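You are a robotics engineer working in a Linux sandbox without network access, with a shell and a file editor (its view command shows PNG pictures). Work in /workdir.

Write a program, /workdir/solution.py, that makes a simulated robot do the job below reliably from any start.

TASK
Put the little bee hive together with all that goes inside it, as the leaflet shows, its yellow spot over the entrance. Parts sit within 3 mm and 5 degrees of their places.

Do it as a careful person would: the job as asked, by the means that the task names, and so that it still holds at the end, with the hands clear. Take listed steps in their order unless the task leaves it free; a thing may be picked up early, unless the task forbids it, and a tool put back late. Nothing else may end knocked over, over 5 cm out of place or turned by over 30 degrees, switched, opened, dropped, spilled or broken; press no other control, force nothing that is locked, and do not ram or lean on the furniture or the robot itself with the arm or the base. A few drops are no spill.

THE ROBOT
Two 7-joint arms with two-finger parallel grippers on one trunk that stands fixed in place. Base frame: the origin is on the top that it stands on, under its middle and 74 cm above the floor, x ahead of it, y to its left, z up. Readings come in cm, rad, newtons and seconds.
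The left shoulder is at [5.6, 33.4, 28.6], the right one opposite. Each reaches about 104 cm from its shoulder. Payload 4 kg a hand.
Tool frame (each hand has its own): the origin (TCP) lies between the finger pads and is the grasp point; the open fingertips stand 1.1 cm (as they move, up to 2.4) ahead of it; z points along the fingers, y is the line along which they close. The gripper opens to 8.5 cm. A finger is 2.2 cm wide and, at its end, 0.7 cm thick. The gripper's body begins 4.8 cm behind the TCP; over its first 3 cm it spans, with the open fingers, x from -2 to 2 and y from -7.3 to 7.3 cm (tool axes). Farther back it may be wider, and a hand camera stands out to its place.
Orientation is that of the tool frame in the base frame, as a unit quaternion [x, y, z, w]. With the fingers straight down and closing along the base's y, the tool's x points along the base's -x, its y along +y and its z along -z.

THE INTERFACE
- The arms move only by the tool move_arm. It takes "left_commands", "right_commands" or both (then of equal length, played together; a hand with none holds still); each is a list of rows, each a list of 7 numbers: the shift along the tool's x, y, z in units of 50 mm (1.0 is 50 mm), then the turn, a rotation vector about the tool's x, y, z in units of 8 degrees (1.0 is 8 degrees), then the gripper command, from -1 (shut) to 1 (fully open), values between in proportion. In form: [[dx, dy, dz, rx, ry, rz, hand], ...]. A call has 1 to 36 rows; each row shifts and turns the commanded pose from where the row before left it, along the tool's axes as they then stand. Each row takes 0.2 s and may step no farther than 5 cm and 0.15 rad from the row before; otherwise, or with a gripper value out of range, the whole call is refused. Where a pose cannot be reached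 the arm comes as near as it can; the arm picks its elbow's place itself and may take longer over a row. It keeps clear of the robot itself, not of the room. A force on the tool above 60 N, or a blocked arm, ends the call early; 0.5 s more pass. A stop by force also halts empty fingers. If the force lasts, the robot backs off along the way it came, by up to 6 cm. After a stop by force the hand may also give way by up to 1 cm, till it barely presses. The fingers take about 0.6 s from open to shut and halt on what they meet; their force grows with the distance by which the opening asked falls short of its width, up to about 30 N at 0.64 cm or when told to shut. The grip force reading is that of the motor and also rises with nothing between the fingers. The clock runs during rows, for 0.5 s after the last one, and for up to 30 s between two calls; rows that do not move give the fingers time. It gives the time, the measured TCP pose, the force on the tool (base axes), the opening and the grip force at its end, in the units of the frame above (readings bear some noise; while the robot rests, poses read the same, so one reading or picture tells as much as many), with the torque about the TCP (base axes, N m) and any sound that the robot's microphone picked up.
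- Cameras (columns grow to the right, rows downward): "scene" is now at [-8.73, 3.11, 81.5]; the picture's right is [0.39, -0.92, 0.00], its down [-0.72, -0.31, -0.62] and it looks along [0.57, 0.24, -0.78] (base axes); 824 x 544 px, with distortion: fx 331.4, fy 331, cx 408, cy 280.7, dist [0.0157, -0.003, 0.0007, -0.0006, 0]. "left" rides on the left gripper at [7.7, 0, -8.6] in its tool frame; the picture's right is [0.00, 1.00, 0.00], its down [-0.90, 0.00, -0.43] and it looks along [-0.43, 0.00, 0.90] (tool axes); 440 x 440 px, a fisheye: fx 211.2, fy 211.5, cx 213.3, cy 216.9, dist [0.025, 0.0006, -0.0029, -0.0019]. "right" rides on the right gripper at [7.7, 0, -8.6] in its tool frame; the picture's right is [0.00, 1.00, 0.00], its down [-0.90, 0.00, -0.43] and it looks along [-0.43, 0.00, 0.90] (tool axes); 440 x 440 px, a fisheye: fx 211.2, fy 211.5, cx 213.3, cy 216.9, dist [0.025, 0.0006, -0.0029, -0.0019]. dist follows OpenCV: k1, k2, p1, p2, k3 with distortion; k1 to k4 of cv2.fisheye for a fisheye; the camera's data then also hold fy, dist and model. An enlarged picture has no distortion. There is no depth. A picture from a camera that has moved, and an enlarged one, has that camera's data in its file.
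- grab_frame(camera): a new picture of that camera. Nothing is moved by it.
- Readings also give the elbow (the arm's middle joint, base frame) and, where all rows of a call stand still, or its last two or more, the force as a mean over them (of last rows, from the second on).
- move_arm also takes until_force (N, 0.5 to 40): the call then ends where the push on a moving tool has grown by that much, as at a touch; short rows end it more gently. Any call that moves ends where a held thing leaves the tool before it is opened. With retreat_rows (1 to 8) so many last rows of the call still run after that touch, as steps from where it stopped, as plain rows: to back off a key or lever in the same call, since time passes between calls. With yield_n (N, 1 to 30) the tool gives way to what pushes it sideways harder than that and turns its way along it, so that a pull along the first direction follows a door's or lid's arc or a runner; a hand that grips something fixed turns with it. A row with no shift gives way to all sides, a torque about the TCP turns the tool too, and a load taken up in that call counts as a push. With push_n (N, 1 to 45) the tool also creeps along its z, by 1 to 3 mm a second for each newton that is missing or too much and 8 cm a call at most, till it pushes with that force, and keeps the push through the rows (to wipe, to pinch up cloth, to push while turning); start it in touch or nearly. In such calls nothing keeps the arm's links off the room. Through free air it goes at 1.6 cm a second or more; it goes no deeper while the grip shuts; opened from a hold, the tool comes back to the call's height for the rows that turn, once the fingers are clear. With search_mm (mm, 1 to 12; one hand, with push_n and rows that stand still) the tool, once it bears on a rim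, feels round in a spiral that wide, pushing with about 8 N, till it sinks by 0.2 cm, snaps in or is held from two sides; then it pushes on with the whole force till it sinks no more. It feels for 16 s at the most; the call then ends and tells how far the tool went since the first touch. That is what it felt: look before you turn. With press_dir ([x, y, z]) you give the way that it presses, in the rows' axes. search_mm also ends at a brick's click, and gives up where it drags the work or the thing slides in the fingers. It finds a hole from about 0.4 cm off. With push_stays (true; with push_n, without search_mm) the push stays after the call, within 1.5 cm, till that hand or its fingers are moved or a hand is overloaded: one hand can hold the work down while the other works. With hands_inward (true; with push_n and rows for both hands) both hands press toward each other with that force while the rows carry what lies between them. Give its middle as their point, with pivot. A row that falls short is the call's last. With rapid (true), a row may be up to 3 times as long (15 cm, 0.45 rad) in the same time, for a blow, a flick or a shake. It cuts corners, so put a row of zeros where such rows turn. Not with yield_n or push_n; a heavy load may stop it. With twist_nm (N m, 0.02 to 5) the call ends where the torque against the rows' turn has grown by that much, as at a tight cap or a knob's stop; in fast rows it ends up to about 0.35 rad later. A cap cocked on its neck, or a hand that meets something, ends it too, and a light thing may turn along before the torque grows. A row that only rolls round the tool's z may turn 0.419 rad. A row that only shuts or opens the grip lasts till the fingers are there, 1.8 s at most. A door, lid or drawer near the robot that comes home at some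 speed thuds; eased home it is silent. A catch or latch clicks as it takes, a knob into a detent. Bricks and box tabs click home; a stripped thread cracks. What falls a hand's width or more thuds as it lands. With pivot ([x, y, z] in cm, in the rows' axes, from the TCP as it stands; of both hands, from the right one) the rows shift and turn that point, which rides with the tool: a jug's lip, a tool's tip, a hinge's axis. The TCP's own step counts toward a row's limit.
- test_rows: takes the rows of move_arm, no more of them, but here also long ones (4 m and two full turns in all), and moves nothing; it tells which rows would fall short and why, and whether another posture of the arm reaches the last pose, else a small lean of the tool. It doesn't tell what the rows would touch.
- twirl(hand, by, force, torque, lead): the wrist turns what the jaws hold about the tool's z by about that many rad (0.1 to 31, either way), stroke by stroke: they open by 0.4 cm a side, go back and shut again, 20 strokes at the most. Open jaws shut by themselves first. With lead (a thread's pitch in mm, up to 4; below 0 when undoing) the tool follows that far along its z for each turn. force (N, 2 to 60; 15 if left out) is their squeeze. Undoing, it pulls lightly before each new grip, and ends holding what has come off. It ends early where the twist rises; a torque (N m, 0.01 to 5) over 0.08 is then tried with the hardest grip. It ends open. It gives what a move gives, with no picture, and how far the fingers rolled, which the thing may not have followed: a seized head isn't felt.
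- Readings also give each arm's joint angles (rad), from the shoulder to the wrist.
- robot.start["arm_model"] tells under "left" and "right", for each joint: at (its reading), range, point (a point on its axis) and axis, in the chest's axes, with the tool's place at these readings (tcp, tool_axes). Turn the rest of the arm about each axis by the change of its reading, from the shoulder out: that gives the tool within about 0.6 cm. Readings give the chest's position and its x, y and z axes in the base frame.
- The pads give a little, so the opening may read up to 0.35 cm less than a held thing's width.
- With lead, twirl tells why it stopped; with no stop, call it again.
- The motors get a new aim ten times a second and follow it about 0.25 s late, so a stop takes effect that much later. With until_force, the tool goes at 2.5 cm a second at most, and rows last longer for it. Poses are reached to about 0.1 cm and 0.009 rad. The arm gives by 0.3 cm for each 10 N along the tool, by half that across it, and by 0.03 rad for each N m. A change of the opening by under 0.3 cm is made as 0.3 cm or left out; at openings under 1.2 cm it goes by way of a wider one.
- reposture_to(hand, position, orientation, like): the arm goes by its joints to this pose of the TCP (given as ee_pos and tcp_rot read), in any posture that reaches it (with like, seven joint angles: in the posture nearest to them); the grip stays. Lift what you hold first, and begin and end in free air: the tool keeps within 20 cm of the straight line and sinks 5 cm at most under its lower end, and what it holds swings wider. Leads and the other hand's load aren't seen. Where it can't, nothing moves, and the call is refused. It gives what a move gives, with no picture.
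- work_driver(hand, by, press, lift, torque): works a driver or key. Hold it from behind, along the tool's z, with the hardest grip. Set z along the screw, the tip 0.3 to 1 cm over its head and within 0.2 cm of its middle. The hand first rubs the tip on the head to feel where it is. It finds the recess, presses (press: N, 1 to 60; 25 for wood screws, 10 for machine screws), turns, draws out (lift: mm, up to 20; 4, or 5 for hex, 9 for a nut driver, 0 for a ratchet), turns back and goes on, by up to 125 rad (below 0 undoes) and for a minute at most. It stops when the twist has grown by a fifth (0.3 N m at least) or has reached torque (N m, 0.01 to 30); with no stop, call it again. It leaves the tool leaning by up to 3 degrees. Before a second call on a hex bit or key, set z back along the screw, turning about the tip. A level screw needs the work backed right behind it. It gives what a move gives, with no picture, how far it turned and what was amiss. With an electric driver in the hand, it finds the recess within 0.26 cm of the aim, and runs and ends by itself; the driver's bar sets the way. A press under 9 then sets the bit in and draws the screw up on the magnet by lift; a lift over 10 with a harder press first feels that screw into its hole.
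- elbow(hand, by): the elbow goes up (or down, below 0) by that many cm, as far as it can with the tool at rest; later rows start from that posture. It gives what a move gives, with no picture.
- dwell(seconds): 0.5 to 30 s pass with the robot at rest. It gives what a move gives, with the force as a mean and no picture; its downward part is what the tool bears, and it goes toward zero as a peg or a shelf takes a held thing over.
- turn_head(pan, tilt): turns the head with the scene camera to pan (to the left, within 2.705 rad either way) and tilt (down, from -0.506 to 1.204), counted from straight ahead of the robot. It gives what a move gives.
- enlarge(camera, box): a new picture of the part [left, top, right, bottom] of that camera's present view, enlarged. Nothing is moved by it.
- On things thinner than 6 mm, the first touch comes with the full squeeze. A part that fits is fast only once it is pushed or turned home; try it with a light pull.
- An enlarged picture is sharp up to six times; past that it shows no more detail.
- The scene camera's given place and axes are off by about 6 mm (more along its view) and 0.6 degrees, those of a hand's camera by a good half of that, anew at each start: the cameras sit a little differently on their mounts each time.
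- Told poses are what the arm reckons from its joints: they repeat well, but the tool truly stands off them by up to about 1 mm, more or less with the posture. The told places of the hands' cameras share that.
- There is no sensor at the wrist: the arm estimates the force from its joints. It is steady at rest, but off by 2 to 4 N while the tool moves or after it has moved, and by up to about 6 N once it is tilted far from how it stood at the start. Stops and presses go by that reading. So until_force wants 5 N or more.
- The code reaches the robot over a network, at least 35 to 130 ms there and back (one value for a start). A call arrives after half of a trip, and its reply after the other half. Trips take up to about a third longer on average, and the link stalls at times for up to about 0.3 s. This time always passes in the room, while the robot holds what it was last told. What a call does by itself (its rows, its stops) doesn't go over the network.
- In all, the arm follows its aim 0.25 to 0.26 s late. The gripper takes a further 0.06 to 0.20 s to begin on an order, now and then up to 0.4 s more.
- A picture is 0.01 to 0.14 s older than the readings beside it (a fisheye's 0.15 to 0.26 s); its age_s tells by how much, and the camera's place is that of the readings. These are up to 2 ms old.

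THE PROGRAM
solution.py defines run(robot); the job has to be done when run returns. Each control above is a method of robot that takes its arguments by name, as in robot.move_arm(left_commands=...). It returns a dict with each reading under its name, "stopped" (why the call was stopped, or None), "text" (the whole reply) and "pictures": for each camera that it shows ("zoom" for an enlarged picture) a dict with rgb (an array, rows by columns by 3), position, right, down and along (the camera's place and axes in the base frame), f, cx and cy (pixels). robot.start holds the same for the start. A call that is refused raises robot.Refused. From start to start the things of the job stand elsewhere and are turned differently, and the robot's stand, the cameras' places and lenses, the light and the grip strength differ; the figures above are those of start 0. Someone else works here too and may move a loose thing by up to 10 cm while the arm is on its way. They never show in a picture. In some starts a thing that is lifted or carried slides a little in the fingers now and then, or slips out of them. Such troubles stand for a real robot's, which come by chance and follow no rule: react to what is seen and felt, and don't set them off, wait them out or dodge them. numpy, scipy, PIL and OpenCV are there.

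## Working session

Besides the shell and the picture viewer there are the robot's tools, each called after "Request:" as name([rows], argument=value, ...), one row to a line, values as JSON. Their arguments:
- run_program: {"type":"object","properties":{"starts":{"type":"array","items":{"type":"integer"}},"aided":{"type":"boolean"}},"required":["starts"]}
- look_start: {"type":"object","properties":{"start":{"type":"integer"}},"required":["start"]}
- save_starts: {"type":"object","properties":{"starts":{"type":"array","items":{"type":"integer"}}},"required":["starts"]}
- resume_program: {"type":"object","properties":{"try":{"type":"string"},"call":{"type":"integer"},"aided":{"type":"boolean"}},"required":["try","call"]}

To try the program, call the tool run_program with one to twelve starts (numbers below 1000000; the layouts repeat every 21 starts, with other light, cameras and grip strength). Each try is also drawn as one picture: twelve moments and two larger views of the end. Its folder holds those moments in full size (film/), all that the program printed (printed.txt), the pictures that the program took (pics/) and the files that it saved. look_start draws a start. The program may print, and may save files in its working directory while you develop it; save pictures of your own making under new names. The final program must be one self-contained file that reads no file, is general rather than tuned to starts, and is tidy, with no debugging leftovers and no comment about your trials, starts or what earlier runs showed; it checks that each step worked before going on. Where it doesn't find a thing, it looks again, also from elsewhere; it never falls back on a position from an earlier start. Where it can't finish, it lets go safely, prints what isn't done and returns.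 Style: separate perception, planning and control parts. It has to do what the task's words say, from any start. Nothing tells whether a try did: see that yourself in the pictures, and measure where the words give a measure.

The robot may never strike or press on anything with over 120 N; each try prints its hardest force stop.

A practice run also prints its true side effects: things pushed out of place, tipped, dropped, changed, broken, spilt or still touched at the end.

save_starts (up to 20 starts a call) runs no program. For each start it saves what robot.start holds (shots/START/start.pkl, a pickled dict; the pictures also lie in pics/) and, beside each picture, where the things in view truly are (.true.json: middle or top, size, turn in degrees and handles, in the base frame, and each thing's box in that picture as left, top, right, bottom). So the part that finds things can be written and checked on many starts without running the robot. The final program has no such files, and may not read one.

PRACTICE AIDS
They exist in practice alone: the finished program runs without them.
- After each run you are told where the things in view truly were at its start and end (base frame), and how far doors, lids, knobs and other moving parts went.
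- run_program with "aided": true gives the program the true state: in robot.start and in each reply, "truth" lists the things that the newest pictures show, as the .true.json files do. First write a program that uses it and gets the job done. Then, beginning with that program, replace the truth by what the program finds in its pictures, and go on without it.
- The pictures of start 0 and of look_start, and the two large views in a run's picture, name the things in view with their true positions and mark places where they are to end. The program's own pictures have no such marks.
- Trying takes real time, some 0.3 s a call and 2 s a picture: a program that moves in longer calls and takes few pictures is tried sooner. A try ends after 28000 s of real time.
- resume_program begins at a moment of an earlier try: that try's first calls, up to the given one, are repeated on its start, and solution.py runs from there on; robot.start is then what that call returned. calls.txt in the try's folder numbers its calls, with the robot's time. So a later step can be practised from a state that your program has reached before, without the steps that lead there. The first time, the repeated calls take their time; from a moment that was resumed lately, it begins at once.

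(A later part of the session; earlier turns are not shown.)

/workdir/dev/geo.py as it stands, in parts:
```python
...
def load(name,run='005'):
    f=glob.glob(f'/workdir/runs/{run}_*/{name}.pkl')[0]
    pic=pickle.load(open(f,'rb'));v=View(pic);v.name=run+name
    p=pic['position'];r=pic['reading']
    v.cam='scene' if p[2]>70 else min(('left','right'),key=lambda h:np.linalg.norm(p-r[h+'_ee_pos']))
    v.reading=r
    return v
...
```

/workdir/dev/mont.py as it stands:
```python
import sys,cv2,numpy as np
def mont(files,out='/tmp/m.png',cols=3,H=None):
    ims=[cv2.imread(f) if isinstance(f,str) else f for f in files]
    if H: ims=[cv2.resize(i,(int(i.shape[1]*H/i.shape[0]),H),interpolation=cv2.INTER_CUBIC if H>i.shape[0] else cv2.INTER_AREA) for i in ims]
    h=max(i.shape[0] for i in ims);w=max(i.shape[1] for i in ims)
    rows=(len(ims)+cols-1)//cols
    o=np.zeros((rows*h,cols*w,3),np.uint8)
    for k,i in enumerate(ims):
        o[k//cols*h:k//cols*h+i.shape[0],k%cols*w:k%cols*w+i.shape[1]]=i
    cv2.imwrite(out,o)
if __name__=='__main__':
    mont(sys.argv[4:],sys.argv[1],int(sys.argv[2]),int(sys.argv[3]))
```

Request:
run_program(starts=[5,6,7,8,9,10,11,12,13,14,15,16], aided=true)

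```text
start 5: the program ran to its end; ended at 88 s after 48 calls; force stops 0; side effects: none; picture: runs/011_start5/film.png
truly, at the start (base frame, cm): entrance block middle [69.5, 8.5, 1.6], turned 90.0 degrees; hive body middle [49.5, -14.0, 5.9], turned 90.0 degrees; wax frame middle [66.5, -26.0, 6.0], turned 90.0 degrees; wax frame middle [66.5, -21.0, 6.0], turned 90.0 degrees; wax frame middle [66.5, -16.0, 6.0], turned 90.0 degrees; wax frame middle [66.5, -11.0, 6.0], turned 90.0 degrees; queen excluder middle [66.5, -6.0, 7.0], turned 90.0 degrees; frame feeder middle [67.0, 29.0, 4.7], turned 90.0 degrees; fondant block middle [68.0, 0.5, 4.3], turned 90.0 degrees; crown board middle [67.0, 45.0, 2.8], turned 90.0 degrees; queen cell plug middle [69.5, 17.0, 3.0], turned 90.0 degrees; feed hole cork middle [69.5, 22.2, 2.0], turned 90.0 degrees; hive roof middle [50.0, 42.0, 4.5], turned 90.0 degrees; hive leaflet middle [29.5, 23.2, 13.3], turned 95.0 degrees; hive floor middle [53.2, 13.0, 2.7], turned 90.0 degrees; hive board middle [58.0, 13.0, 1.8], turned 90.0 degrees
truly, at the end (base frame, cm): entrance block middle [69.5, 8.5, 1.6], turned 90.0 degrees; hive body middle [49.5, -14.0, 5.9], turned 90.0 degrees; wax frame middle [66.5, -26.0, 6.0], turned 90.0 degrees; wax frame middle [66.5, -21.0, 6.0], turned 90.0 degrees; wax frame middle [66.5, -16.0, 6.0], turned 90.0 degrees; wax frame middle [66.5, -11.0, 6.0], turned 90.0 degrees; queen excluder middle [66.5, -6.0, 7.0], turned 90.0 degrees; frame feeder middle [67.0, 29.0, 4.7], turned 90.0 degrees; fondant block middle [68.0, 0.5, 4.3], turned 90.0 degrees; crown board middle [67.0, 45.0, 2.8], turned 90.0 degrees; queen cell plug middle [69.5, 17.0, 3.0],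 turned 90.0 degrees; feed hole cork middle [69.5, 22.2, 2.0], turned 90.0 degrees; hive roof middle [50.0, 42.0, 4.5], turned 90.0 degrees; hive board middle [58.0, 13.0, 1.8], turned 90.0 degrees; hive floor middle [53.3, 13.0, 2.7], turned 90.0 degrees; hive leaflet middle [29.5, 23.2, 13.3], turned 95.0 degrees
[-0.339, 0.199, -0.124, 1.566, -0.038, 1.122, 0.23]
[-0.335, 0.199, -0.124, 1.564, -0.033, 1.124, 0.23]
[np.True_, np.True_]
[np.float64(0.11), np.float64(0.11)]
[np.True_, np.True_]
[np.float64(0.13), np.float64(0.13)]
[np.True_, np.True_]
[np.float64(0.09), np.float64(0.12)]
[np.True_, np.True_]
[np.float64(0.11), np.float64(0.14)]
PARAM 2.95 1.5
off 0.06920002817868537
jaw3.57 53.2 3.52 0.1 [-0.4, 1.9, -0.3] [ 0.   0.  -0.1] 0 None
jaw3.26 54.5 3.23 0.1 [-0.4, 1.7, 0.0] [ 0.   0.  -0.1] 0 None
jaw2.95 55.8 3.08 6.2 [-0.3, 1.6, 0.3] [ 0.   0.  -0.1] 0 None
lift 56.9 3.08 6.4 [0.3, -0.2, -4.8] [-0.  -0.  -0.1] 0 None
hold 63.6 3.08 6.0 [-1.4, 1.1, -1.5] [-0.   0.  -0.1] 0 None
hold 70.1 3.08 6.0 [0.1, 2.8, -3.3] [ 0.  -0.1 -0.1] 0 None
hold 76.7 3.08 6.1 [-0.9, 0.3, -3.8] [ 0.  -0.1 -0.1] 0 None
hold 83.2 3.08 5.6 [-0.6, 2.1, -4.1] [ 0.1 -0.1 -0.1] 0 None

start 6: the program ran to its end; ended at 95 s after 48 calls; force stops 0; side effects: none; picture: runs/011_start6/film.png
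truly, at the start (base frame, cm): entrance block middle [69.5, 13.5, 1.6], turned 90.0 degrees; hive body middle [49.5, -9.0, 5.9], turned 90.0 degrees; wax frame middle [66.5, -21.0, 6.0], turned 90.0 degrees; wax frame middle [66.5, -16.0, 6.0], turned 90.0 degrees; wax frame middle [66.5, -11.0, 6.0], turned 90.0 degrees; wax frame middle [66.5, -6.0, 6.0], turned 90.0 degrees; queen excluder middle [66.5, -1.0, 7.0], turned 90.0 degrees; frame feeder middle [67.0, 34.0, 4.7], turned 90.0 degrees; fondant block middle [68.0, 5.5, 4.3], turned 90.0 degrees; crown board middle [67.0, 50.0, 2.8], turned 90.0 degrees; queen cell plug middle [69.5, 22.0, 3.0], turned 90.0 degrees; feed hole cork middle [69.5, 27.2, 2.0], turned 90.0 degrees; hive roof middle [50.0, 47.0, 4.5], turned 90.0 degrees; hive leaflet middle [28.5, 23.7, 13.3], turned 84.0 degrees; hive floor middle [53.3, 18.0, 2.7], turned 90.0 degrees; hive board middle [58.0, 18.0, 1.8], turned 90.0 degrees
truly, at the end (base frame, cm): entrance block middle [69.5, 13.5, 1.6], turned 90.0 degrees; hive body middle [49.5, -9.0, 5.9], turned 90.0 degrees; wax frame middle [66.5, -21.0, 6.0], turned 90.0 degrees; wax frame middle [66.5, -16.0, 6.0], turned 90.0 degrees; wax frame middle [66.5, -11.0, 6.0], turned 90.0 degrees; wax frame middle [66.5, -6.0, 6.0], turned 90.0 degrees; queen excluder middle [66.5, -1.2, 7.0], turned 90.0 degrees; frame feeder middle [67.0, 34.0, 4.7], turned 90.0 degrees; fondant block middle [68.0, 5.6, 4.3], turned 90.0 degrees; crown board middle [67.0, 50.0, 2.8], turned 90.0 degrees; queen cell plug middle [69.5, 22.0, 3.0], turned 90.0 degrees; feed hole cork middle [69.5, 27.2, 2.0], turned 90.0 degrees; hive roof middle [50.0, 47.0, 4.5], turned 90.0 degrees; hive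 board middle [58.0, 18.0, 1.8], turned 90.0 degrees; hive floor middle [53.3, 18.0, 2.7], turned 90.0 degrees; hive leaflet middle [28.5, 23.7, 13.3], turned 84.0 degrees
[-0.342, 0.201, -0.129, 1.56, -0.038, 1.127, 0.229]
[-0.314, 0.201, -0.096, 1.56, -0.044, 1.129, 0.236]
[np.True_, np.True_]
[np.float64(0.09), np.float64(0.11)]
[np.True_, np.True_]
[np.float64(0.13), np.float64(0.15)]
[np.True_, np.True_]
[np.float64(0.11), np.float64(0.08)]
[np.True_, np.True_]
[np.float64(0.11), np.float64(0.15)]
PARAM 2.85 2.3
off 0.04903175880601783
jaw3.47 56.5 3.43 0.2 [2.9, 1.0, 0.3] [-0. -0. -0.] 0 None
jaw3.16 57.8 3.19 1.2 [2.9, -0.2, 0.8] [-0.  0. -0.] 0 None
jaw2.85 59.9 3.07 7.3 [2.8, 0.5, 0.3] [-0.   0.  -0.1] 0 None
lift 61.2 3.05 7.0 [1.6, 1.1, -2.8] [-0.   0.  -0.1] 0 None
hold 68.8 3.05 7.2 [1.9, 1.5, -2.8] [-0.   0.  -0.1] 0 None
hold 75.5 3.05 7.2 [3.3, 0.3, -2.6] [-0.   0.1 -0.1] 0 None
hold 82.1 3.05 7.5 [2.1, 0.8, -3.4] [ 0.   0.1 -0.1] 0 None
hold 88.8 3.05 7.6 [2.4, 1.5, -3.2] [-0.1  0.1 -0.1] 0 None

start 7: the program ran to its end; ended at 90 s after 48 calls; force stops 0; side effects: none; picture: runs/011_start7/film.png
truly, at the start (base frame, cm): entrance block middle [69.5, 13.5, 1.6], turned 90.0 degrees; hive body middle [49.5, -9.0, 5.9], turned 90.0 degrees; wax frame middle [66.5, -21.0, 6.0], turned 90.0 degrees; wax frame middle [66.5, -16.0, 6.0], turned 90.0 degrees; wax frame middle [66.5, -11.0, 6.0], turned 90.0 degrees; wax frame middle [66.5, -6.0, 6.0], turned 90.0 degrees; queen excluder middle [66.5, -1.0, 7.0], turned 90.0 degrees; frame feeder middle [67.0, 34.0, 4.7], turned 90.0 degrees; fondant block middle [68.0, 5.5, 4.3], turned 90.0 degrees; crown board middle [67.0, 50.0, 2.8], turned 90.0 degrees; queen cell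 plug middle [69.5, 22.0, 3.0], turned 90.0 degrees; feed hole cork middle [69.5, 27.2, 2.0], turned 90.0 degrees; hive roof middle [50.0, 47.0, 4.5], turned 90.0 degrees; hive leaflet middle [29.7, 23.4, 13.3], turned 94.0 degrees; hive floor middle [53.3, 18.0, 2.7], turned 90.0 degrees; hive board middle [58.0, 18.0, 1.8], turned 90.0 degrees
truly, at the end (base frame, cm): entrance block middle [69.5, 13.5, 1.6], turned 90.0 degrees; hive body middle [49.5, -9.0, 5.9], turned 90.0 degrees; wax frame middle [66.5, -21.0, 6.0], turned 90.0 degrees; wax frame middle [66.5, -16.0, 6.0], turned 90.0 degrees; wax frame middle [66.5, -11.0, 6.0], turned 90.0 degrees; wax frame middle [66.5, -6.0, 6.0], turned 90.0 degrees; queen excluder middle [66.5, -1.0, 7.0], turned 90.0 degrees; frame feeder middle [67.0, 34.0, 4.7], turned 90.0 degrees; fondant block middle [68.0, 5.5, 4.3], turned 90.0 degrees; crown board middle [67.0, 50.0, 2.8], turned 90.0 degrees; queen cell plug middle [69.5, 22.0, 3.0], turned 90.0 degrees; feed hole cork middle [69.5, 27.2, 2.0], turned 90.0 degrees; hive roof middle [50.0, 47.0, 4.5], turned 90.0 degrees; hive board middle [58.0, 18.0, 1.8], turned 90.0 degrees; hive floor middle [53.3, 18.0, 2.7], turned 90.0 degrees; hive leaflet middle [29.7, 23.4, 13.3], turned 94.0 degrees
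[-0.386, 0.208, -0.19, 1.555, -0.012, 1.129, 0.209]
[-0.332, 0.202, -0.119, 1.559, -0.035, 1.129, 0.229]
[np.True_, np.True_]
[np.float64(0.09), np.float64(0.1)]
[np.True_, np.True_]
[np.float64(0.1), np.float64(0.11)]
[np.True_, np.True_]
[np.float64(0.13), np.float64(0.13)]
[np.True_, np.True_]
[np.float64(0.12), np.float64(0.11)]
PARAM 2.85 2.3
off 0.035394155517382196
jaw3.47 53.0 3.44 0.1 [-0.1, -0.4, 1.2] [-0.  0. -0.] 0 None
jaw3.16 54.3 3.2 1.8 [-0.3, -1.9, 2.0] [ 0.  0. -0.] 0 None
jaw2.85 55.9 3.04 7.5 [0.5, -1.0, 1.2] [ 0.   0.1 -0.1] 0 None
lift 57.0 3.04 7.2 [0.5, -0.2, -2.7] [-0.   0.1 -0. ] 1 None
hold 63.6 3.04 7.2 [0.6, 0.5, -2.2] [-0.  0. -0.] 1 None
hold 70.1 3.04 7.6 [-0.5, -1.0, -1.7] [ 0.   0.1 -0. ] 1 None
hold 77.3 3.04 7.3 [-0.1, 0.9, -0.9] [-0.  0. -0.] 1 None
hold 83.8 3.04 7.5 [1.0, -0.8, -1.9] [-0.   0.1 -0.1] 0 None

start 8: the program ran to its end; ended at 96 s after 52 calls; force stops 0; side effects: none; picture: runs/011_start8/film.png
truly, at the start (base frame, cm): entrance block middle [69.5, 8.5, 1.6], turned 90.0 degrees; hive body middle [49.5, -14.0, 5.9], turned 90.0 degrees; wax frame middle [66.5, -26.0, 6.0], turned 90.0 degrees; wax frame middle [66.5, -21.0, 6.0], turned 90.0 degrees; wax frame middle [66.5, -16.0, 6.0], turned 90.0 degrees; wax frame middle [66.5, -11.0, 6.0], turned 90.0 degrees; queen excluder middle [66.5, -6.0, 7.0], turned 90.0 degrees; frame feeder middle [67.0, 29.0, 4.7], turned 90.0 degrees; fondant block middle [68.0, 0.5, 4.3], turned 90.0 degrees; crown board middle [67.0, 45.0, 2.8], turned 90.0 degrees; queen cell plug middle [69.5, 17.0, 3.0], turned 90.0 degrees; feed hole cork middle [69.5, 22.2, 2.0], turned 90.0 degrees; hive roof middle [50.0, 42.0, 4.5], turned 90.0 degrees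; hive leaflet middle [29.3, 21.5, 13.3], turned 90.0 degrees; hive floor middle [53.2, 13.0, 2.7], turned 90.0 degrees; hive board middle [58.0, 13.0, 1.8], turned 90.0 degrees
truly, at the end (base frame, cm): entrance block middle [69.5, 8.5, 1.6], turned 90.0 degrees; hive body middle [49.5, -14.0, 5.9], turned 90.0 degrees; wax frame middle [66.5, -26.0, 6.0], turned 90.0 degrees; wax frame middle [66.5, -21.0, 6.0], turned 90.0 degrees; wax frame middle [66.5, -16.0, 6.0], turned 90.0 degrees; wax frame middle [66.5, -11.0, 6.0], turned 90.0 degrees; queen excluder middle [66.5, -6.2, 7.0], turned 90.0 degrees; frame feeder middle [67.0, 29.0, 4.7], turned 90.0 degrees; fondant block middle [67.9, 0.5, 4.3], turned 90.0 degrees; crown board middle [67.0, 45.0, 2.8], turned 90.0 degrees; queen cell plug middle [69.5, 17.0, 3.0], turned 90.0 degrees; feed hole cork middle [69.5, 22.2, 2.0], turned 90.0 degrees; hive roof middle [50.0, 42.0, 4.5], turned 90.0 degrees; hive board middle [58.0, 13.0, 1.8], turned 90.0 degrees; hive floor middle [53.2, 13.0, 2.7], turned 90.0 degrees; hive leaflet middle [29.3, 21.5, 13.3], turned 90.0 degrees
[-0.333, 0.204, -0.127, 1.557, -0.03, 1.131, 0.218]
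[-0.335, 0.197, -0.127, 1.567, -0.03, 1.117, 0.225]
[np.True_, np.True_]
[np.float64(0.12), np.float64(0.12)]
[np.True_, np.True_]
[np.float64(0.21), np.float64(0.1)]
[np.True_, np.True_]
[np.float64(0.12), np.float64(0.12)]
[np.True_, np.True_]
[np.float64(0.13), np.float64(0.1)]
PARAM 2.5 2.3
off 0.09563140804404452
jaw3.12 60.6 3.2 0.7 [-0.3, -0.7, -0.4] [-0.1 -0.  -0. ] 0 None
jaw2.81 61.4 3.04 8.3 [-1.5, -0.4, 1.5] [-0.  -0.  -0.1] 0 None
jaw2.50 62.9 3.0 13.5 [-1.2, -0.5, 1.8] [-0.  -0.  -0.1] 0 None
lift 64.1 3.0 13.2 [-1.5, -0.9, -3.3] [-0.1 -0.  -0. ] 0 None
hold 70.8 3.0 13.4 [-1.0, -1.0, -4.2] [-0.1 -0.1 -0.1] 0 None
hold 77.3 3.0 12.9 [-0.4, 0.3, -4.1] [-0.  -0.1 -0.1] 0 None
hold 84.0 3.0 13.2 [0.0, -1.1, -4.3] [-0.1 -0.  -0. ] 0 None
hold 90.6 3.0 13.6 [-2.2, -0.3, -3.9] [-0. -0.  0.] 0 None

start 9: the program ran to its end; ended at 91 s after 48 calls; force stops 0; side effects: none; picture: runs/011_start9/film.png
truly, at the start (base frame, cm): entrance block middle [69.5, 13.5, 1.6], turned 90.0 degrees; hive body middle [49.5, -9.0, 5.9], turned 90.0 degrees; wax frame middle [66.5, -21.0, 6.0], turned 90.0 degrees; wax frame middle [66.5, -16.0, 6.0], turned 90.0 degrees; wax frame middle [66.5, -11.0, 6.0], turned 90.0 degrees; wax frame middle [66.5, -6.0, 6.0], turned 90.0 degrees; queen excluder middle [66.5, -1.0, 7.0], turned 90.0 degrees; frame feeder middle [67.0, 34.0, 4.7], turned 90.0 degrees; fondant block middle [68.0, 5.5, 4.3], turned 90.0 degrees; crown board middle [67.0, 50.0, 2.8], turned 90.0 degrees; queen cell plug middle [69.5, 22.0, 3.0], turned 90.0 degrees; feed hole cork middle [69.5, 27.2, 2.0], turned 90.0 degrees; hive roof middle [50.0, 47.0, 4.5], turned 90.0 degrees; hive leaflet middle [28.2, 26.0, 13.3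], turned 84.0 degrees; hive floor middle [53.2, 18.0, 2.7], turned 90.0 degrees; hive board middle [58.0, 18.0, 1.8], turned 90.0 degrees
truly, at the end (base frame, cm): entrance block middle [69.5, 13.5, 1.6], turned 90.0 degrees; hive body middle [49.5, -9.0, 5.9], turned 90.0 degrees; wax frame middle [66.5, -21.0, 6.0], turned 90.0 degrees; wax frame middle [66.5, -16.0, 6.0], turned 90.0 degrees; wax frame middle [66.5, -11.0, 6.0], turned 90.0 degrees; wax frame middle [66.5, -6.0, 6.0], turned 90.0 degrees; queen excluder middle [66.5, -1.0, 7.0], turned 90.0 degrees; frame feeder middle [67.0, 34.0, 4.7], turned 90.0 degrees; fondant block middle [68.1, 5.5, 4.3], turned 90.0 degrees; crown board middle [67.0, 50.0, 2.8], turned 90.0 degrees; queen cell plug middle [69.5, 22.0, 3.0], turned 90.0 degrees; feed hole cork middle [69.5, 27.2, 2.0], turned 90.0 degrees; hive roof middle [50.0, 47.0, 4.5], turned 90.0 degrees; hive board middle [58.0, 18.0, 1.8], turned 90.0 degrees; hive floor middle [53.3, 18.0, 2.7], turned 90.0 degrees; hive leaflet middle [28.2, 26.0, 13.3], turned 84.0 degrees
[-0.379, 0.202, -0.18, 1.564, -0.017, 1.122, 0.211]
[-0.305, 0.199, -0.082, 1.562, -0.049, 1.126, 0.241]
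[np.True_, np.True_]
[np.float64(0.09), np.float64(0.11)]
[np.True_, np.True_]
[np.float64(0.13), np.float64(0.06)]
[np.True_, np.True_]
[np.float64(0.15), np.float64(0.11)]
[np.True_, np.True_]
[np.float64(0.05), np.float64(0.11)]
PARAM 2.5 1.5
off 0.0807278810704633
jaw3.12 55.1 3.17 1.4 [1.9, 0.7, 1.6] [ 0.  -0.  -0.1] 0 None
jaw2.81 56.1 3.04 11.6 [1.9, 0.3, 1.6] [ 0.   0.  -0.1] 0 None
jaw2.50 57.6 2.88 17.1 [1.6, 0.4, 3.7] [ 0.   0.  -0.1] 0 None
lift 58.8 2.88 17.1 [1.6, 1.2, -2.5] [ 0.   0.  -0.1] 0 None
hold 65.8 2.88 17.3 [1.5, 0.5, -2.3] [ 0.   0.1 -0.1] 0 None
hold 72.5 2.88 17.2 [0.8, -0.2, -1.6] [ 0.1  0.  -0.1] 0 None
hold 79.1 2.88 17.5 [0.6, 0.4, -1.0] [ 0.  -0.  -0.1] 0 None
hold 85.8 2.88 16.6 [0.6, 0.5, -2.1] [ 0.  -0.  -0.1] 0 None

start 10: the program ran to its end; ended at 91 s after 52 calls; force stops 0; side effects: none; picture: runs/011_start10/film.png
truly, at the start (base frame, cm): entrance block middle [69.5, 8.5, 1.6], turned 90.0 degrees; hive body middle [49.5, -14.0, 5.9], turned 90.0 degrees; wax frame middle [66.5, -26.0, 6.0], turned 90.0 degrees; wax frame middle [66.5, -21.0, 6.0], turned 90.0 degrees; wax frame middle [66.5, -16.0, 6.0], turned 90.0 degrees; wax frame middle [66.5, -11.0, 6.0], turned 90.0 degrees; queen excluder middle [66.5, -6.0, 7.0], turned 90.0 degrees; frame feeder middle [67.0, 29.0, 4.7], turned 90.0 degrees; fondant block middle [68.0, 0.5, 4.3], turned 90.0 degrees; crown board middle [67.0, 45.0, 2.8], turned 90.0 degrees; queen cell plug middle [69.5, 17.0, 3.0], turned 90.0 degrees; feed hole cork middle [69.5, 22.2, 2.0], turned 90.0 degrees; hive roof middle [50.0, 42.0, 4.5], turned 90.0 degrees; hive leaflet middle [28.2, 22.1, 13.3], turned 94.0 degrees; hive floor middle [53.3, 13.0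, 2.7], turned 90.0 degrees; hive board middle [58.0, 13.0, 1.8], turned 90.0 degrees
truly, at the end (base frame, cm): entrance block middle [69.5, 8.5, 1.6], turned 90.0 degrees; hive body middle [49.5, -14.0, 5.9], turned 90.0 degrees; wax frame middle [66.5, -26.0, 6.0], turned 90.0 degrees; wax frame middle [66.5, -21.0, 6.0], turned 90.0 degrees; wax frame middle [66.5, -16.0, 6.0], turned 90.0 degrees; wax frame middle [66.5, -11.0, 6.0], turned 90.0 degrees; queen excluder middle [66.5, -6.2, 7.0], turned 90.0 degrees; frame feeder middle [67.0, 29.0, 4.7], turned 90.0 degrees; fondant block middle [68.0, 0.4, 4.3], turned 90.0 degrees; crown board middle [67.0, 45.0, 2.8], turned 90.0 degrees; queen cell plug middle [69.5, 17.0, 3.0], turned 90.0 degrees; feed hole cork middle [69.5, 22.2, 2.0], turned 90.0 degrees; hive roof middle [50.0, 42.0, 4.5], turned 90.0 degrees; hive board middle [58.0, 13.0, 1.8], turned 90.0 degrees; hive floor middle [53.3, 13.0, 2.7], turned 90.0 degrees; hive leaflet middle [28.2, 22.1, 13.3], turned 94.0 degrees
[-0.356, 0.202, -0.145, 1.56, -0.033, 1.126, 0.23]
[-0.309, 0.197, -0.091, 1.566, -0.045, 1.124, 0.237]
[np.True_, np.True_]
[np.float64(0.05), np.float64(0.06)]
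[np.True_, np.True_]
[np.float64(0.16), np.float64(0.12)]
[np.True_, np.True_]
[np.float64(0.17), np.float64(0.13)]
[np.True_, np.True_]
[np.float64(0.05), np.float64(0.1)]
PARAM 2.5 2.3
off 0.09445513091132293
jaw3.12 56.9 3.19 1.1 [-2.2, 2.8, -0.7] [ 0.  -0.1 -0.1] 1 None
jaw2.81 57.8 3.07 6.1 [-2.6, 2.9, 0.6] [-0.  -0.2 -0.1] 1 None
jaw2.50 58.8 3.04 11.7 [-0.3, 2.2, -0.4] [-0.  -0.1 -0.1] 0 None
lift 59.9 3.04 10.8 [-2.9, 1.5, -3.0] [ 0.  -0.1 -0.1] 1 None
hold 66.7 3.04 10.9 [-1.2, 0.3, -0.9] [ 0.1 -0.2 -0. ] 1 None
hold 73.2 3.04 11.6 [-1.9, 1.0, -2.4] [ 0.  -0.1 -0.1] 0 None
hold 79.7 3.04 11.7 [-2.1, 0.6, -2.0] [ 0.1 -0.1 -0.1] 1 None
hold 86.2 3.04 10.9 [-1.6, -0.3, -1.1] [-0.  -0.1 -0.1] 1 None

start 11: the program ran to its end; ended at 93 s after 49 calls; force stops 0; side effects: none; picture: runs/011_start11/film.png
truly, at the start (base frame, cm): entrance block middle [69.5, 13.5, 1.6], turned 90.0 degrees; hive body middle [49.5, -9.0, 5.9], turned 90.0 degrees; wax frame middle [66.5, -21.0, 6.0], turned 90.0 degrees; wax frame middle [66.5, -16.0, 6.0], turned 90.0 degrees; wax frame middle [66.5, -11.0, 6.0], turned 90.0 degrees; wax frame middle [66.5, -6.0, 6.0], turned 90.0 degrees; queen excluder middle [66.5, -1.0, 7.0], turned 90.0 degrees; frame feeder middle [67.0, 34.0, 4.7], turned 90.0 degrees; fondant block middle [68.0, 5.5, 4.3], turned 90.0 degrees; crown board middle [67.0, 50.0, 2.8], turned 90.0 degrees; queen cell plug middle [69.5, 22.0, 3.0], turned 90.0 degrees; feed hole cork middle [69.5, 27.2, 2.0], turned 90.0 degrees; hive roof middle [50.0, 47.0, 4.5], turned 90.0 degrees; hive leaflet middle [29.6, 25.3, 13.3], turned 89.0 degrees; hive floor middle [53.3, 18.0, 2.7], turned 90.0 degrees; hive board middle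 [58.0, 18.0, 1.8], turned 90.0 degrees
truly, at the end (base frame, cm): entrance block middle [69.5, 13.5, 1.6], turned 90.0 degrees; hive body middle [49.5, -9.0, 5.9], turned 90.0 degrees; wax frame middle [66.5, -21.0, 6.0], turned 90.0 degrees; wax frame middle [66.5, -16.0, 6.0], turned 90.0 degrees; wax frame middle [66.5, -11.0, 6.0], turned 90.0 degrees; wax frame middle [66.5, -6.0, 6.0], turned 90.0 degrees; queen excluder middle [66.5, -1.0, 7.0], turned 90.0 degrees; frame feeder middle [67.0, 34.0, 4.7], turned 90.0 degrees; fondant block middle [68.0, 5.5, 4.3], turned 90.0 degrees; crown board middle [67.0, 50.0, 2.8], turned 90.0 degrees; queen cell plug middle [69.5, 22.0, 3.0], turned 90.0 degrees; feed hole cork middle [69.5, 27.2, 2.0], turned 90.0 degrees; hive roof middle [50.0, 47.0, 4.5], turned 90.0 degrees; hive board middle [58.0, 18.0, 1.8], turned 90.0 degrees; hive floor middle [53.3, 18.0, 2.7], turned 90.0 degrees; hive leaflet middle [29.6, 25.3, 13.3], turned 89.0 degrees
[-0.325, 0.202, -0.113, 1.559, -0.033, 1.129, 0.229]
[-0.333, 0.201, -0.122, 1.562, -0.031, 1.126, 0.229]
[np.True_, np.True_]
[np.float64(0.17), np.float64(0.15)]
[np.True_, np.True_]
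[np.float64(0.13), np.float64(0.12)]
[np.True_, np.True_]
[np.float64(0.15), np.float64(0.13)]
[np.True_, np.True_]
[np.float64(0.1), np.float64(0.13)]
PARAM 2.95 1.5
off 0.04014689229360976
jaw3.57 55.4 3.52 0.0 [2.4, -0.8, 0.3] [-0.  0. -0.] 0 None
jaw3.26 56.7 3.24 0.4 [2.3, -1.0, 0.3] [-0.  0. -0.] 0 None
jaw2.95 57.5 3.12 4.6 [2.0, -1.2, 0.4] [-0.  0. -0.] 0 None
lift 58.7 3.08 4.0 [-0.5, -0.2, -3.9] [ 0.  0. -0.] 0 None
hold 65.5 3.08 4.3 [2.8, -0.5, -1.8] [ 0.1 -0.  -0. ] 0 None
hold 72.2 3.08 4.2 [0.9, -0.3, -3.0] [-0.  0. -0.] 0 None
hold 78.7 3.08 4.0 [-0.9, -1.0, -3.9] [-0.  0. -0.] 0 None
hold 86.1 3.08 4.3 [1.8, -1.2, -4.0] [-0.  -0.  -0.1] 0 None

start 12: the program ran to its end; ended at 95 s after 52 calls; force stops 0; side effects: none; picture: runs/011_start12/film.png
truly, at the start (base frame, cm): entrance block middle [69.5, 13.5, 1.6], turned 90.0 degrees; hive body middle [49.5, -9.0, 5.9], turned 90.0 degrees; wax frame middle [66.5, -21.0, 6.0], turned 90.0 degrees; wax frame middle [66.5, -16.0, 6.0], turned 90.0 degrees; wax frame middle [66.5, -11.0, 6.0], turned 90.0 degrees; wax frame middle [66.5, -6.0, 6.0], turned 90.0 degrees; queen excluder middle [66.5, -1.0, 7.0], turned 90.0 degrees; frame feeder middle [67.0, 34.0, 4.7], turned 90.0 degrees; fondant block middle [68.0, 5.5, 4.3], turned 90.0 degrees; crown board middle [67.0, 50.0, 2.8], turned 90.0 degrees; queen cell plug middle [69.5, 22.0, 3.0], turned 90.0 degrees; feed hole cork middle [69.5, 27.2, 2.0], turned 90.0 degrees; hive roof middle [50.0, 47.0, 4.5], turned 90.0 degrees; hive leaflet middle [28.2, 25.7, 13.3], turned 96.0 degrees; hive floor middle [53.2, 18.0, 2.7], turned 90.0 degrees; hive board middle [58.0, 18.0, 1.8], turned 90.0 degrees
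truly, at the end (base frame, cm): entrance block middle [69.5, 13.5, 1.6], turned 90.0 degrees; hive body middle [49.5, -9.0, 5.9], turned 90.0 degrees; wax frame middle [66.5, -21.0, 6.0], turned 90.0 degrees; wax frame middle [66.5, -16.0, 6.0], turned 90.0 degrees; wax frame middle [66.5, -11.0, 6.0], turned 90.0 degrees; wax frame middle [66.5, -6.0, 6.0], turned 90.0 degrees; queen excluder middle [66.5, -1.0, 7.0], turned 90.0 degrees; frame feeder middle [67.0, 34.0, 4.7], turned 90.0 degrees; fondant block middle [68.1, 5.5, 4.3], turned 90.0 degrees; crown board middle [67.0, 50.0, 2.8], turned 90.0 degrees; queen cell plug middle [69.5, 22.0, 3.0], turned 90.0 degrees; feed hole cork middle [69.5, 27.2, 2.0], turned 90.0 degrees; hive roof middle [50.0, 47.0, 4.5], turned 90.0 degrees; hive board middle [58.0, 18.0, 1.8], turned 90.0 degrees; hive floor middle [53.3, 18.0, 2.7], turned 90.0 degrees; hive leaflet middle [28.2, 25.7, 13.3], turned 96.0 degrees
[-0.316, 0.199, -0.098, 1.564, -0.042, 1.126, 0.236]
[-0.342, 0.197, -0.134, 1.567, -0.03, 1.119, 0.225]
[np.True_, np.True_]
[np.float64(0.11), np.float64(0.13)]
[np.True_, np.True_]
[np.float64(0.06), np.float64(0.18)]
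[np.True_, np.True_]
[np.float64(0.07), np.float64(0.14)]
[np.True_, np.True_]
[np.float64(0.12), np.float64(0.15)]
PARAM 3.05 1.5
off 0.11788995390573959
jaw3.67 59.8 3.72 0.0 [0.0, -0.6, -1.1] [0.  0.  0.1] 0 None
jaw3.36 61.0 3.33 0.1 [0.1, -0.5, -1.0] [0.  0.  0.1] 0 None
jaw3.05 62.3 3.12 2.9 [0.1, -1.4, -0.6] [0.  0.  0.1] 0 None
lift 63.5 3.12 2.1 [0.4, -0.2, -4.3] [0.1 0.  0.1] 0 None
hold 70.1 3.12 2.3 [0.4, -0.6, -1.6] [ 0.1  0.  -0.1] 0 None
hold 76.6 3.12 2.0 [0.6, -0.7, -3.3] [ 0.1  0.  -0.1] 0 None
hold 83.3 3.12 2.2 [0.5, 0.3, -1.7] [ 0.   0.1 -0.2] 1 None
hold 89.8 3.12 2.5 [0.1, -0.5, -2.8] [-0.1  0.  -0.3] 1 None

start 13: the program ran to its end; ended at 94 s after 52 calls; force stops 0; side effects: none; picture: runs/011_start13/film.png
truly, at the start (base frame, cm): entrance block middle [69.5, 13.5, 1.6], turned 90.0 degrees; hive body middle [49.5, -9.0, 5.9], turned 90.0 degrees; wax frame middle [66.5, -21.0, 6.0], turned 90.0 degrees; wax frame middle [66.5, -16.0, 6.0], turned 90.0 degrees; wax frame middle [66.5, -11.0, 6.0], turned 90.0 degrees; wax frame middle [66.5, -6.0, 6.0], turned 90.0 degrees; queen excluder middle [66.5, -1.0, 7.0], turned 90.0 degrees; frame feeder middle [67.0, 34.0, 4.7], turned 90.0 degrees; fondant block middle [68.0, 5.5, 4.3], turned 90.0 degrees; crown board middle [67.0, 50.0, 2.8], turned 90.0 degrees; queen cell plug middle [69.5, 22.0, 3.0], turned 90.0 degrees; feed hole cork middle [69.5, 27.2, 2.0], turned 90.0 degrees; hive roof middle [50.0, 47.0, 4.5], turned 90.0 degrees; hive leaflet middle [30.8, 22.1, 13.3], turned 90.0 degrees; hive floor middle [53.3, 18.0, 2.7], turned 90.0 degrees; jar of marmalade middle [9.0, 65.0, 17.0], turned -10.0 degrees
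truly, at the end (base frame, cm): entrance block middle [69.5, 13.5, 1.6], turned 90.0 degrees; hive body middle [49.5, -9.0, 5.9], turned 90.0 degrees; wax frame middle [66.5, -21.0, 6.0], turned 90.0 degrees; wax frame middle [66.5, -16.0, 6.0], turned 90.0 degrees; wax frame middle [66.5, -11.0, 6.0], turned 90.0 degrees; wax frame middle [66.5, -6.0, 6.0], turned 90.0 degrees; queen excluder middle [66.5, -1.0, 7.0], turned 90.0 degrees; frame feeder middle [67.0, 34.0, 4.7], turned 90.0 degrees; fondant block middle [68.1, 5.6, 4.3], turned 90.0 degrees; crown board middle [67.0, 50.0, 2.8], turned 90.0 degrees; queen cell plug middle [69.5, 22.0, 3.0], turned 90.0 degrees; feed hole cork middle [69.5, 27.2, 2.0], turned 90.0 degrees; hive roof middle [50.0, 47.0, 4.5], turned 90.0 degrees; hive board middle [58.0, 18.0, 1.8], turned 90.0 degrees; hive floor middle [53.3, 18.0, 2.7], turned 90.0 degrees; hive leaflet middle [30.8, 22.1, 13.3], turned 90.0 degrees
[-0.333, 0.201, -0.122, 1.56, -0.035, 1.127, 0.225]
[-0.316, 0.201, -0.099, 1.56, -0.04, 1.129, 0.232]
[np.True_, np.True_]
[np.float64(0.12), np.float64(0.12)]
[np.True_, np.True_]
[np.float64(0.08), np.float64(0.1)]
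[np.True_, np.True_]
[np.float64(0.1), np.float64(0.13)]
[np.True_, np.True_]
[np.float64(0.16), np.float64(0.09)]
PARAM 2.85 1.5
off 0.1215273204034459
jaw3.47 59.2 3.44 0.0 [0.4, -0.1, -0.3] [0. 0. 0.] 0 None
jaw3.16 60.4 3.2 0.9 [0.8, -0.7, 0.1] [0.  0.1 0. ] 0 None
jaw2.85 61.7 3.04 7.8 [0.3, -0.5, 0.2] [0.  0.1 0. ] 0 None
lift 62.8 3.04 8.0 [-0.9, -1.3, -3.3] [0.1 0.1 0.1] 0 None
hold 69.6 3.04 7.9 [-1.3, -1.5, -2.5] [ 0.1  0.1 -0. ] 0 None
hold 76.1 3.04 7.9 [0.2, 0.3, -2.0] [ 0.1  0.  -0. ] 0 None
hold 82.6 3.04 8.0 [0.1, -0.1, -3.0] [-0.  0.  0.] 0 None
hold 89.2 3.04 7.3 [-0.1, -0.4, -1.6] [0.  0.1 0. ] 0 None

start 14: the program ran to its end; ended at 94 s after 50 calls; force stops 0; side effects: none; picture: runs/011_start14/film.png
truly, at the start (base frame, cm): entrance block middle [69.5, 13.5, 1.6], turned 90.0 degrees; hive body middle [49.5, -9.0, 5.9], turned 90.0 degrees; wax frame middle [66.5, -21.0, 6.0], turned 90.0 degrees; wax frame middle [66.5, -16.0, 6.0], turned 90.0 degrees; wax frame middle [66.5, -11.0, 6.0], turned 90.0 degrees; wax frame middle [66.5, -6.0, 6.0], turned 90.0 degrees; queen excluder middle [66.5, -1.0, 7.0], turned 90.0 degrees; frame feeder middle [67.0, 34.0, 4.7], turned 90.0 degrees; fondant block middle [68.0, 5.5, 4.3], turned 90.0 degrees; crown board middle [67.0, 50.0, 2.8], turned 90.0 degrees; queen cell plug middle [69.5, 22.0, 3.0], turned 90.0 degrees; feed hole cork middle [69.5, 27.2, 2.0], turned 90.0 degrees; hive roof middle [50.0, 47.0, 4.5], turned 90.0 degrees; hive leaflet middle [27.4, 23.6, 13.3], turned 94.0 degrees; hive floor middle [53.3, 18.0, 2.7], turned 90.0 degrees; hive board middle [58.0, 18.0, 1.8], turned 90.0 degrees
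truly, at the end (base frame, cm): entrance block middle [69.5, 13.5, 1.6], turned 90.0 degrees; hive body middle [49.5, -9.0, 5.9], turned 90.0 degrees; wax frame middle [66.5, -21.0, 6.0], turned 90.0 degrees; wax frame middle [66.5, -16.0, 6.0], turned 90.0 degrees; wax frame middle [66.5, -11.0, 6.0], turned 90.0 degrees; wax frame middle [66.5, -6.0, 6.0], turned 90.0 degrees; queen excluder middle [66.5, -1.0, 7.0], turned 90.0 degrees; frame feeder middle [67.0, 34.0, 4.7], turned 90.0 degrees; fondant block middle [68.0, 5.5, 4.3], turned 90.0 degrees; crown board middle [67.0, 50.0, 2.8], turned 90.0 degrees; queen cell plug middle [69.5, 22.0, 3.0], turned 90.0 degrees; feed hole cork middle [69.5, 27.2, 2.0], turned 90.0 degrees; hive roof middle [50.0, 47.0, 4.5], turned 90.0 degrees; hive board middle [58.0, 18.0, 1.8], turned 90.0 degrees; hive floor middle [53.3, 18.0, 2.7], turned 90.0 degrees; hive leaflet middle [27.4, 23.6, 13.3], turned 94.0 degrees
[-0.312, 0.201, -0.091, 1.56, -0.047, 1.127, 0.239]
[-0.33, 0.199, -0.122, 1.562, -0.028, 1.126, 0.227]
[np.True_, np.True_]
[np.float64(0.07), np.float64(0.18)]
[np.True_, np.True_]
[np.float64(0.12), np.float64(0.13)]
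[np.True_, np.True_]
[np.float64(0.13), np.float64(0.1)]
[np.True_, np.True_]
[np.float64(0.11), np.float64(0.08)]
PARAM 2.5 1.5
off 0.07316053842420937
jaw3.12 58.6 3.15 1.3 [-1.4, -0.7, -0.1] [-0.  0. -0.] 0 None
jaw2.81 59.6 3.04 9.9 [-1.6, -0.5, 0.1] [-0.  0. -0.] 0 None
jaw2.50 60.5 2.97 21.3 [-1.7, -0.3, -0.1] [-0.  0. -0.] 0 None
lift 61.7 2.97 21.0 [-1.2, -0.1, -3.4] [-0.1 -0.  -0. ] 0 None
hold 68.6 2.97 20.8 [-0.7, -0.4, -3.5] [-0.   0.  -0.1] 0 None
hold 75.3 2.97 20.4 [-1.0, -0.2, -1.5] [-0. -0. -0.] 0 None
hold 82.0 2.97 20.4 [0.5, -1.4, -2.7] [-0.  -0.  -0.1] 0 None
hold 88.5 2.97 20.9 [-0.2, -1.9, -1.4] [-0.  0. -0.] 0 None

start 15: the program ran to its end; ended at 89 s after 48 calls; force stops 0; side effects: none; picture: runs/011_start15/film.png
truly, at the start (base frame, cm): entrance block middle [69.5, 13.5, 1.6], turned 90.0 degrees; hive body middle [49.5, -9.0, 5.9], turned 90.0 degrees; wax frame middle [66.5, -21.0, 6.0], turned 90.0 degrees; wax frame middle [66.5, -16.0, 6.0], turned 90.0 degrees; wax frame middle [66.5, -11.0, 6.0], turned 90.0 degrees; wax frame middle [66.5, -6.0, 6.0], turned 90.0 degrees; queen excluder middle [66.5, -1.0, 7.0], turned 90.0 degrees; frame feeder middle [67.0, 34.0, 4.7], turned 90.0 degrees; fondant block middle [68.0, 5.5, 4.3], turned 90.0 degrees; crown board middle [67.0, 50.0, 2.8], turned 90.0 degrees; queen cell plug middle [69.5, 22.0, 3.0], turned 90.0 degrees; feed hole cork middle [69.5, 27.2, 2.0], turned 90.0 degrees; hive roof middle [50.0, 47.0, 4.5], turned 90.0 degrees; hive leaflet middle [30.0, 21.2, 13.3], turned 91.0 degrees; hive floor middle [53.3, 18.0, 2.7], turned 90.0 degrees; hive board middle [58.0, 18.0, 1.8], turned 90.0 degrees
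truly, at the end (base frame, cm): entrance block middle [69.5, 13.5, 1.6], turned 90.0 degrees; hive body middle [49.5, -9.0, 5.9], turned 90.0 degrees; wax frame middle [66.5, -21.0, 6.0], turned 90.0 degrees; wax frame middle [66.5, -16.0, 6.0], turned 90.0 degrees; wax frame middle [66.5, -11.0, 6.0], turned 90.0 degrees; wax frame middle [66.5, -6.0, 6.0], turned 90.0 degrees; queen excluder middle [66.5, -1.0, 7.0], turned 90.0 degrees; frame feeder middle [67.0, 34.0, 4.7], turned 90.0 degrees; fondant block middle [68.1, 5.5, 4.3], turned 90.0 degrees; crown board middle [67.0, 50.0, 2.8], turned 90.0 degrees; queen cell plug middle [69.5, 22.0, 3.0], turned 90.0 degrees; feed hole cork middle [69.5, 27.2, 2.0], turned 90.0 degrees; hive roof middle [50.0, 47.0, 4.5], turned 90.0 degrees; hive board middle [58.0, 18.0, 1.8], turned 90.0 degrees; hive floor middle [53.3, 18.0, 2.7], turned 90.0 degrees; hive leaflet middle [30.0, 21.2, 13.3], turned 91.0 degrees
[-0.304, 0.201, -0.082, 1.56, -0.047, 1.131, 0.237]
[-0.326, 0.199, -0.117, 1.564, -0.031, 1.124, 0.225]
[np.True_, np.True_]
[np.float64(0.17), np.float64(0.15)]
[np.True_, np.True_]
[np.float64(0.09), np.float64(0.11)]
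[np.True_, np.True_]
[np.float64(0.1), np.float64(0.13)]
[np.True_, np.True_]
[np.float64(0.15), np.float64(0.06)]
PARAM 2.7 2.3
off 0.10488714180780662
jaw3.32 54.7 3.32 0.4 [-1.9, -0.3, 0.4] [ 0.1 -0.   0. ] 0 None
jaw3.01 56.1 3.16 2.9 [-2.9, -1.4, 0.9] [ 0.1  0.  -0. ] 0 None
jaw2.70 57.0 3.04 11.8 [-0.3, -1.0, 0.2] [-0.   0.1 -0.1] 0 None
lift 58.2 3.04 11.7 [0.4, 1.0, -2.8] [ 0.1  0.  -0. ] 0 None
hold 64.8 3.04 11.6 [0.4, 1.3, -4.0] [ 0.1  0.  -0. ] 1 None
hold 71.2 3.04 11.7 [-0.4, 1.1, -4.3] [ 0.1  0.1 -0. ] 0 None
hold 77.7 3.04 11.4 [0.6, 2.0, -2.6] [0. 0. 0.] 0 None
hold 84.2 3.04 10.8 [-0.1, 1.7, -4.2] [-0.  0. -0.] 0 None

start 16: the program ran to its end; ended at 97 s after 52 calls; force stops 0; side effects: none; picture: runs/011_start16/film.png
truly, at the start (base frame, cm): entrance block middle [74.5, 8.5, 1.6], turned 90.0 degrees; hive body middle [54.5, -14.0, 5.9], turned 90.0 degrees; wax frame middle [71.5, -26.0, 6.0], turned 90.0 degrees; wax frame middle [71.5, -21.0, 6.0], turned 90.0 degrees; wax frame middle [71.5, -16.0, 6.0], turned 90.0 degrees; wax frame middle [71.5, -11.0, 6.0], turned 90.0 degrees; queen excluder middle [71.5, -6.0, 7.0], turned 90.0 degrees; frame feeder middle [72.0, 29.0, 4.7], turned 90.0 degrees; fondant block middle [73.0, 0.5, 4.3], turned 90.0 degrees; crown board middle [72.0, 45.0, 2.8], turned 90.0 degrees; queen cell plug middle [74.5, 17.0, 3.0], turned 90.0 degrees; feed hole cork middle [74.5, 22.2, 2.0], turned 90.0 degrees; hive roof middle [55.0, 42.0, 4.5], turned 90.0 degrees; hive leaflet middle [35.1, 25.7, 13.3], turned 94.0 degrees; hive floor middle [58.3, 13.0, 2.7], turned 90.0 degrees; hive board middle [63.0, 13.0, 1.8], turned 90.0 degrees
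truly, at the end (base frame, cm): entrance block middle [74.5, 8.5, 1.6], turned 90.0 degrees; hive body middle [54.5, -14.0, 5.9], turned 90.0 degrees; wax frame middle [71.5, -26.0, 6.0], turned 90.0 degrees; wax frame middle [71.5, -21.0, 6.0], turned 90.0 degrees; wax frame middle [71.5, -16.0, 6.0], turned 90.0 degrees; wax frame middle [71.5, -11.0, 6.0], turned 90.0 degrees; queen excluder middle [71.5, -6.0, 7.0], turned 90.0 degrees; frame feeder middle [72.0, 29.0, 4.7], turned 90.0 degrees; fondant block middle [73.0, 0.5, 4.3], turned 90.0 degrees; crown board middle [72.0, 45.0, 2.8], turned 90.0 degrees; queen cell plug middle [74.5, 17.0, 3.0], turned 90.0 degrees; feed hole cork middle [74.5, 22.2, 2.0], turned 90.0 degrees; hive roof middle [55.0, 42.0, 4.5], turned 90.0 degrees; hive board middle [63.0, 13.0, 1.8], turned 90.0 degrees; hive floor middle [58.3, 13.0, 2.7], turned 90.0 degrees; hive leaflet middle [35.1, 25.7, 13.3], turned 94.0 degrees
[-0.318, 0.199, -0.103, 1.566, -0.038, 1.121, 0.229]
[-0.291, 0.197, -0.072, 1.566, -0.045, 1.122, 0.239]
[np.True_, np.True_]
[np.float64(0.09), np.float64(0.09)]
[np.True_, np.True_]
[np.float64(0.16), np.float64(0.11)]
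[np.True_, np.True_]
[np.float64(0.19), np.float64(0.21)]
[np.True_, np.True_]
[np.float64(0.15), np.float64(0.17)]
PARAM 2.85 1.5
off 0.11618619432770208
jaw3.47 59.9 3.43 0.5 [1.5, -1.0, 0.0] [-0. -0. -0.] 0 None
jaw3.16 61.3 3.2 1.6 [1.4, -2.0, 1.3] [-0. -0. -0.] 1 None
jaw2.85 62.3 3.04 9.2 [1.1, -1.2, 0.3] [-0. -0. -0.] 1 None
lift 64.0 3.08 6.3 [0.8, -1.3, -2.0] [-0.1  0.1 -0. ] 0 None
hold 70.9 3.08 6.1 [0.9, -0.7, -2.8] [-0.   0.1  0.1] 1 None
hold 77.7 3.08 6.5 [1.9, -0.7, -3.4] [ 0. -0.  0.] 1 None
hold 84.4 3.08 6.9 [1.3, -0.9, -2.1] [-0.1  0.  -0. ] 1 None
hold 91.3 3.08 6.4 [0.0, -1.3, -2.4] [ 0.  0. -0.] 1 None
```

```bash
cd /workdir/dev; cat > /tmp/a.py <<'EOF'
import sys,pickle,cv2;sys.path.insert(0,'/workdir/dev')
from mont import mont
def L(s):
    d=pickle.load(open(f'/workdir/runs/011_start{s}/log.pkl','rb'))
    for e in d['log']: e['pic']['rgb']=cv2.imdecode(e['pic']['rgb'],1)
    return d['log']
ims=[]
for s in(14,9,8,6): ims+=[e['pic']['rgb'][...,::-1] for e in L(s) if e['tag']=='after']
ims+=[e['pic']['rgb'][...,::-1] for e in L(13) if e['tag'] in('st0','st80','postz','pre','held')]
mont(ims,'/tmp/m.png',4)
print([(e['tag'],e['cam'],round(e['pic']['f'])) for e in L(13)])
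ims=[L(s)[k]['pic']['rgb'][...,::-1] for s in(13,16) for k in(1,2)]
mont(ims,'/tmp/m2.png',2)
EOF
python3 /tmp/a.py
```

```text
[('head', 'scene', 437), ('head', 'scene', 699), ('head', 'scene', 1186), ('head', 'scene', 1217), ('st0', 'left', 211), ('st0', 'right', 211), ('st80', 'left', 211), ('st80', 'right', 211), ('st-80', 'left', 211), ('st-80', 'right', 211), ('post', 'left', 211), ('postz', 'left', 660), ('post', 'right', 211), ('postz', 'right', 667), ('posthead', 'scene', 437), ('hover', 'left', 211), ('hoverz', 'left', 598), ('pre', 'left', 416), ('held', 'left', 421), ('after', 'left', 1251), ('after', 'right', 1060)]
```

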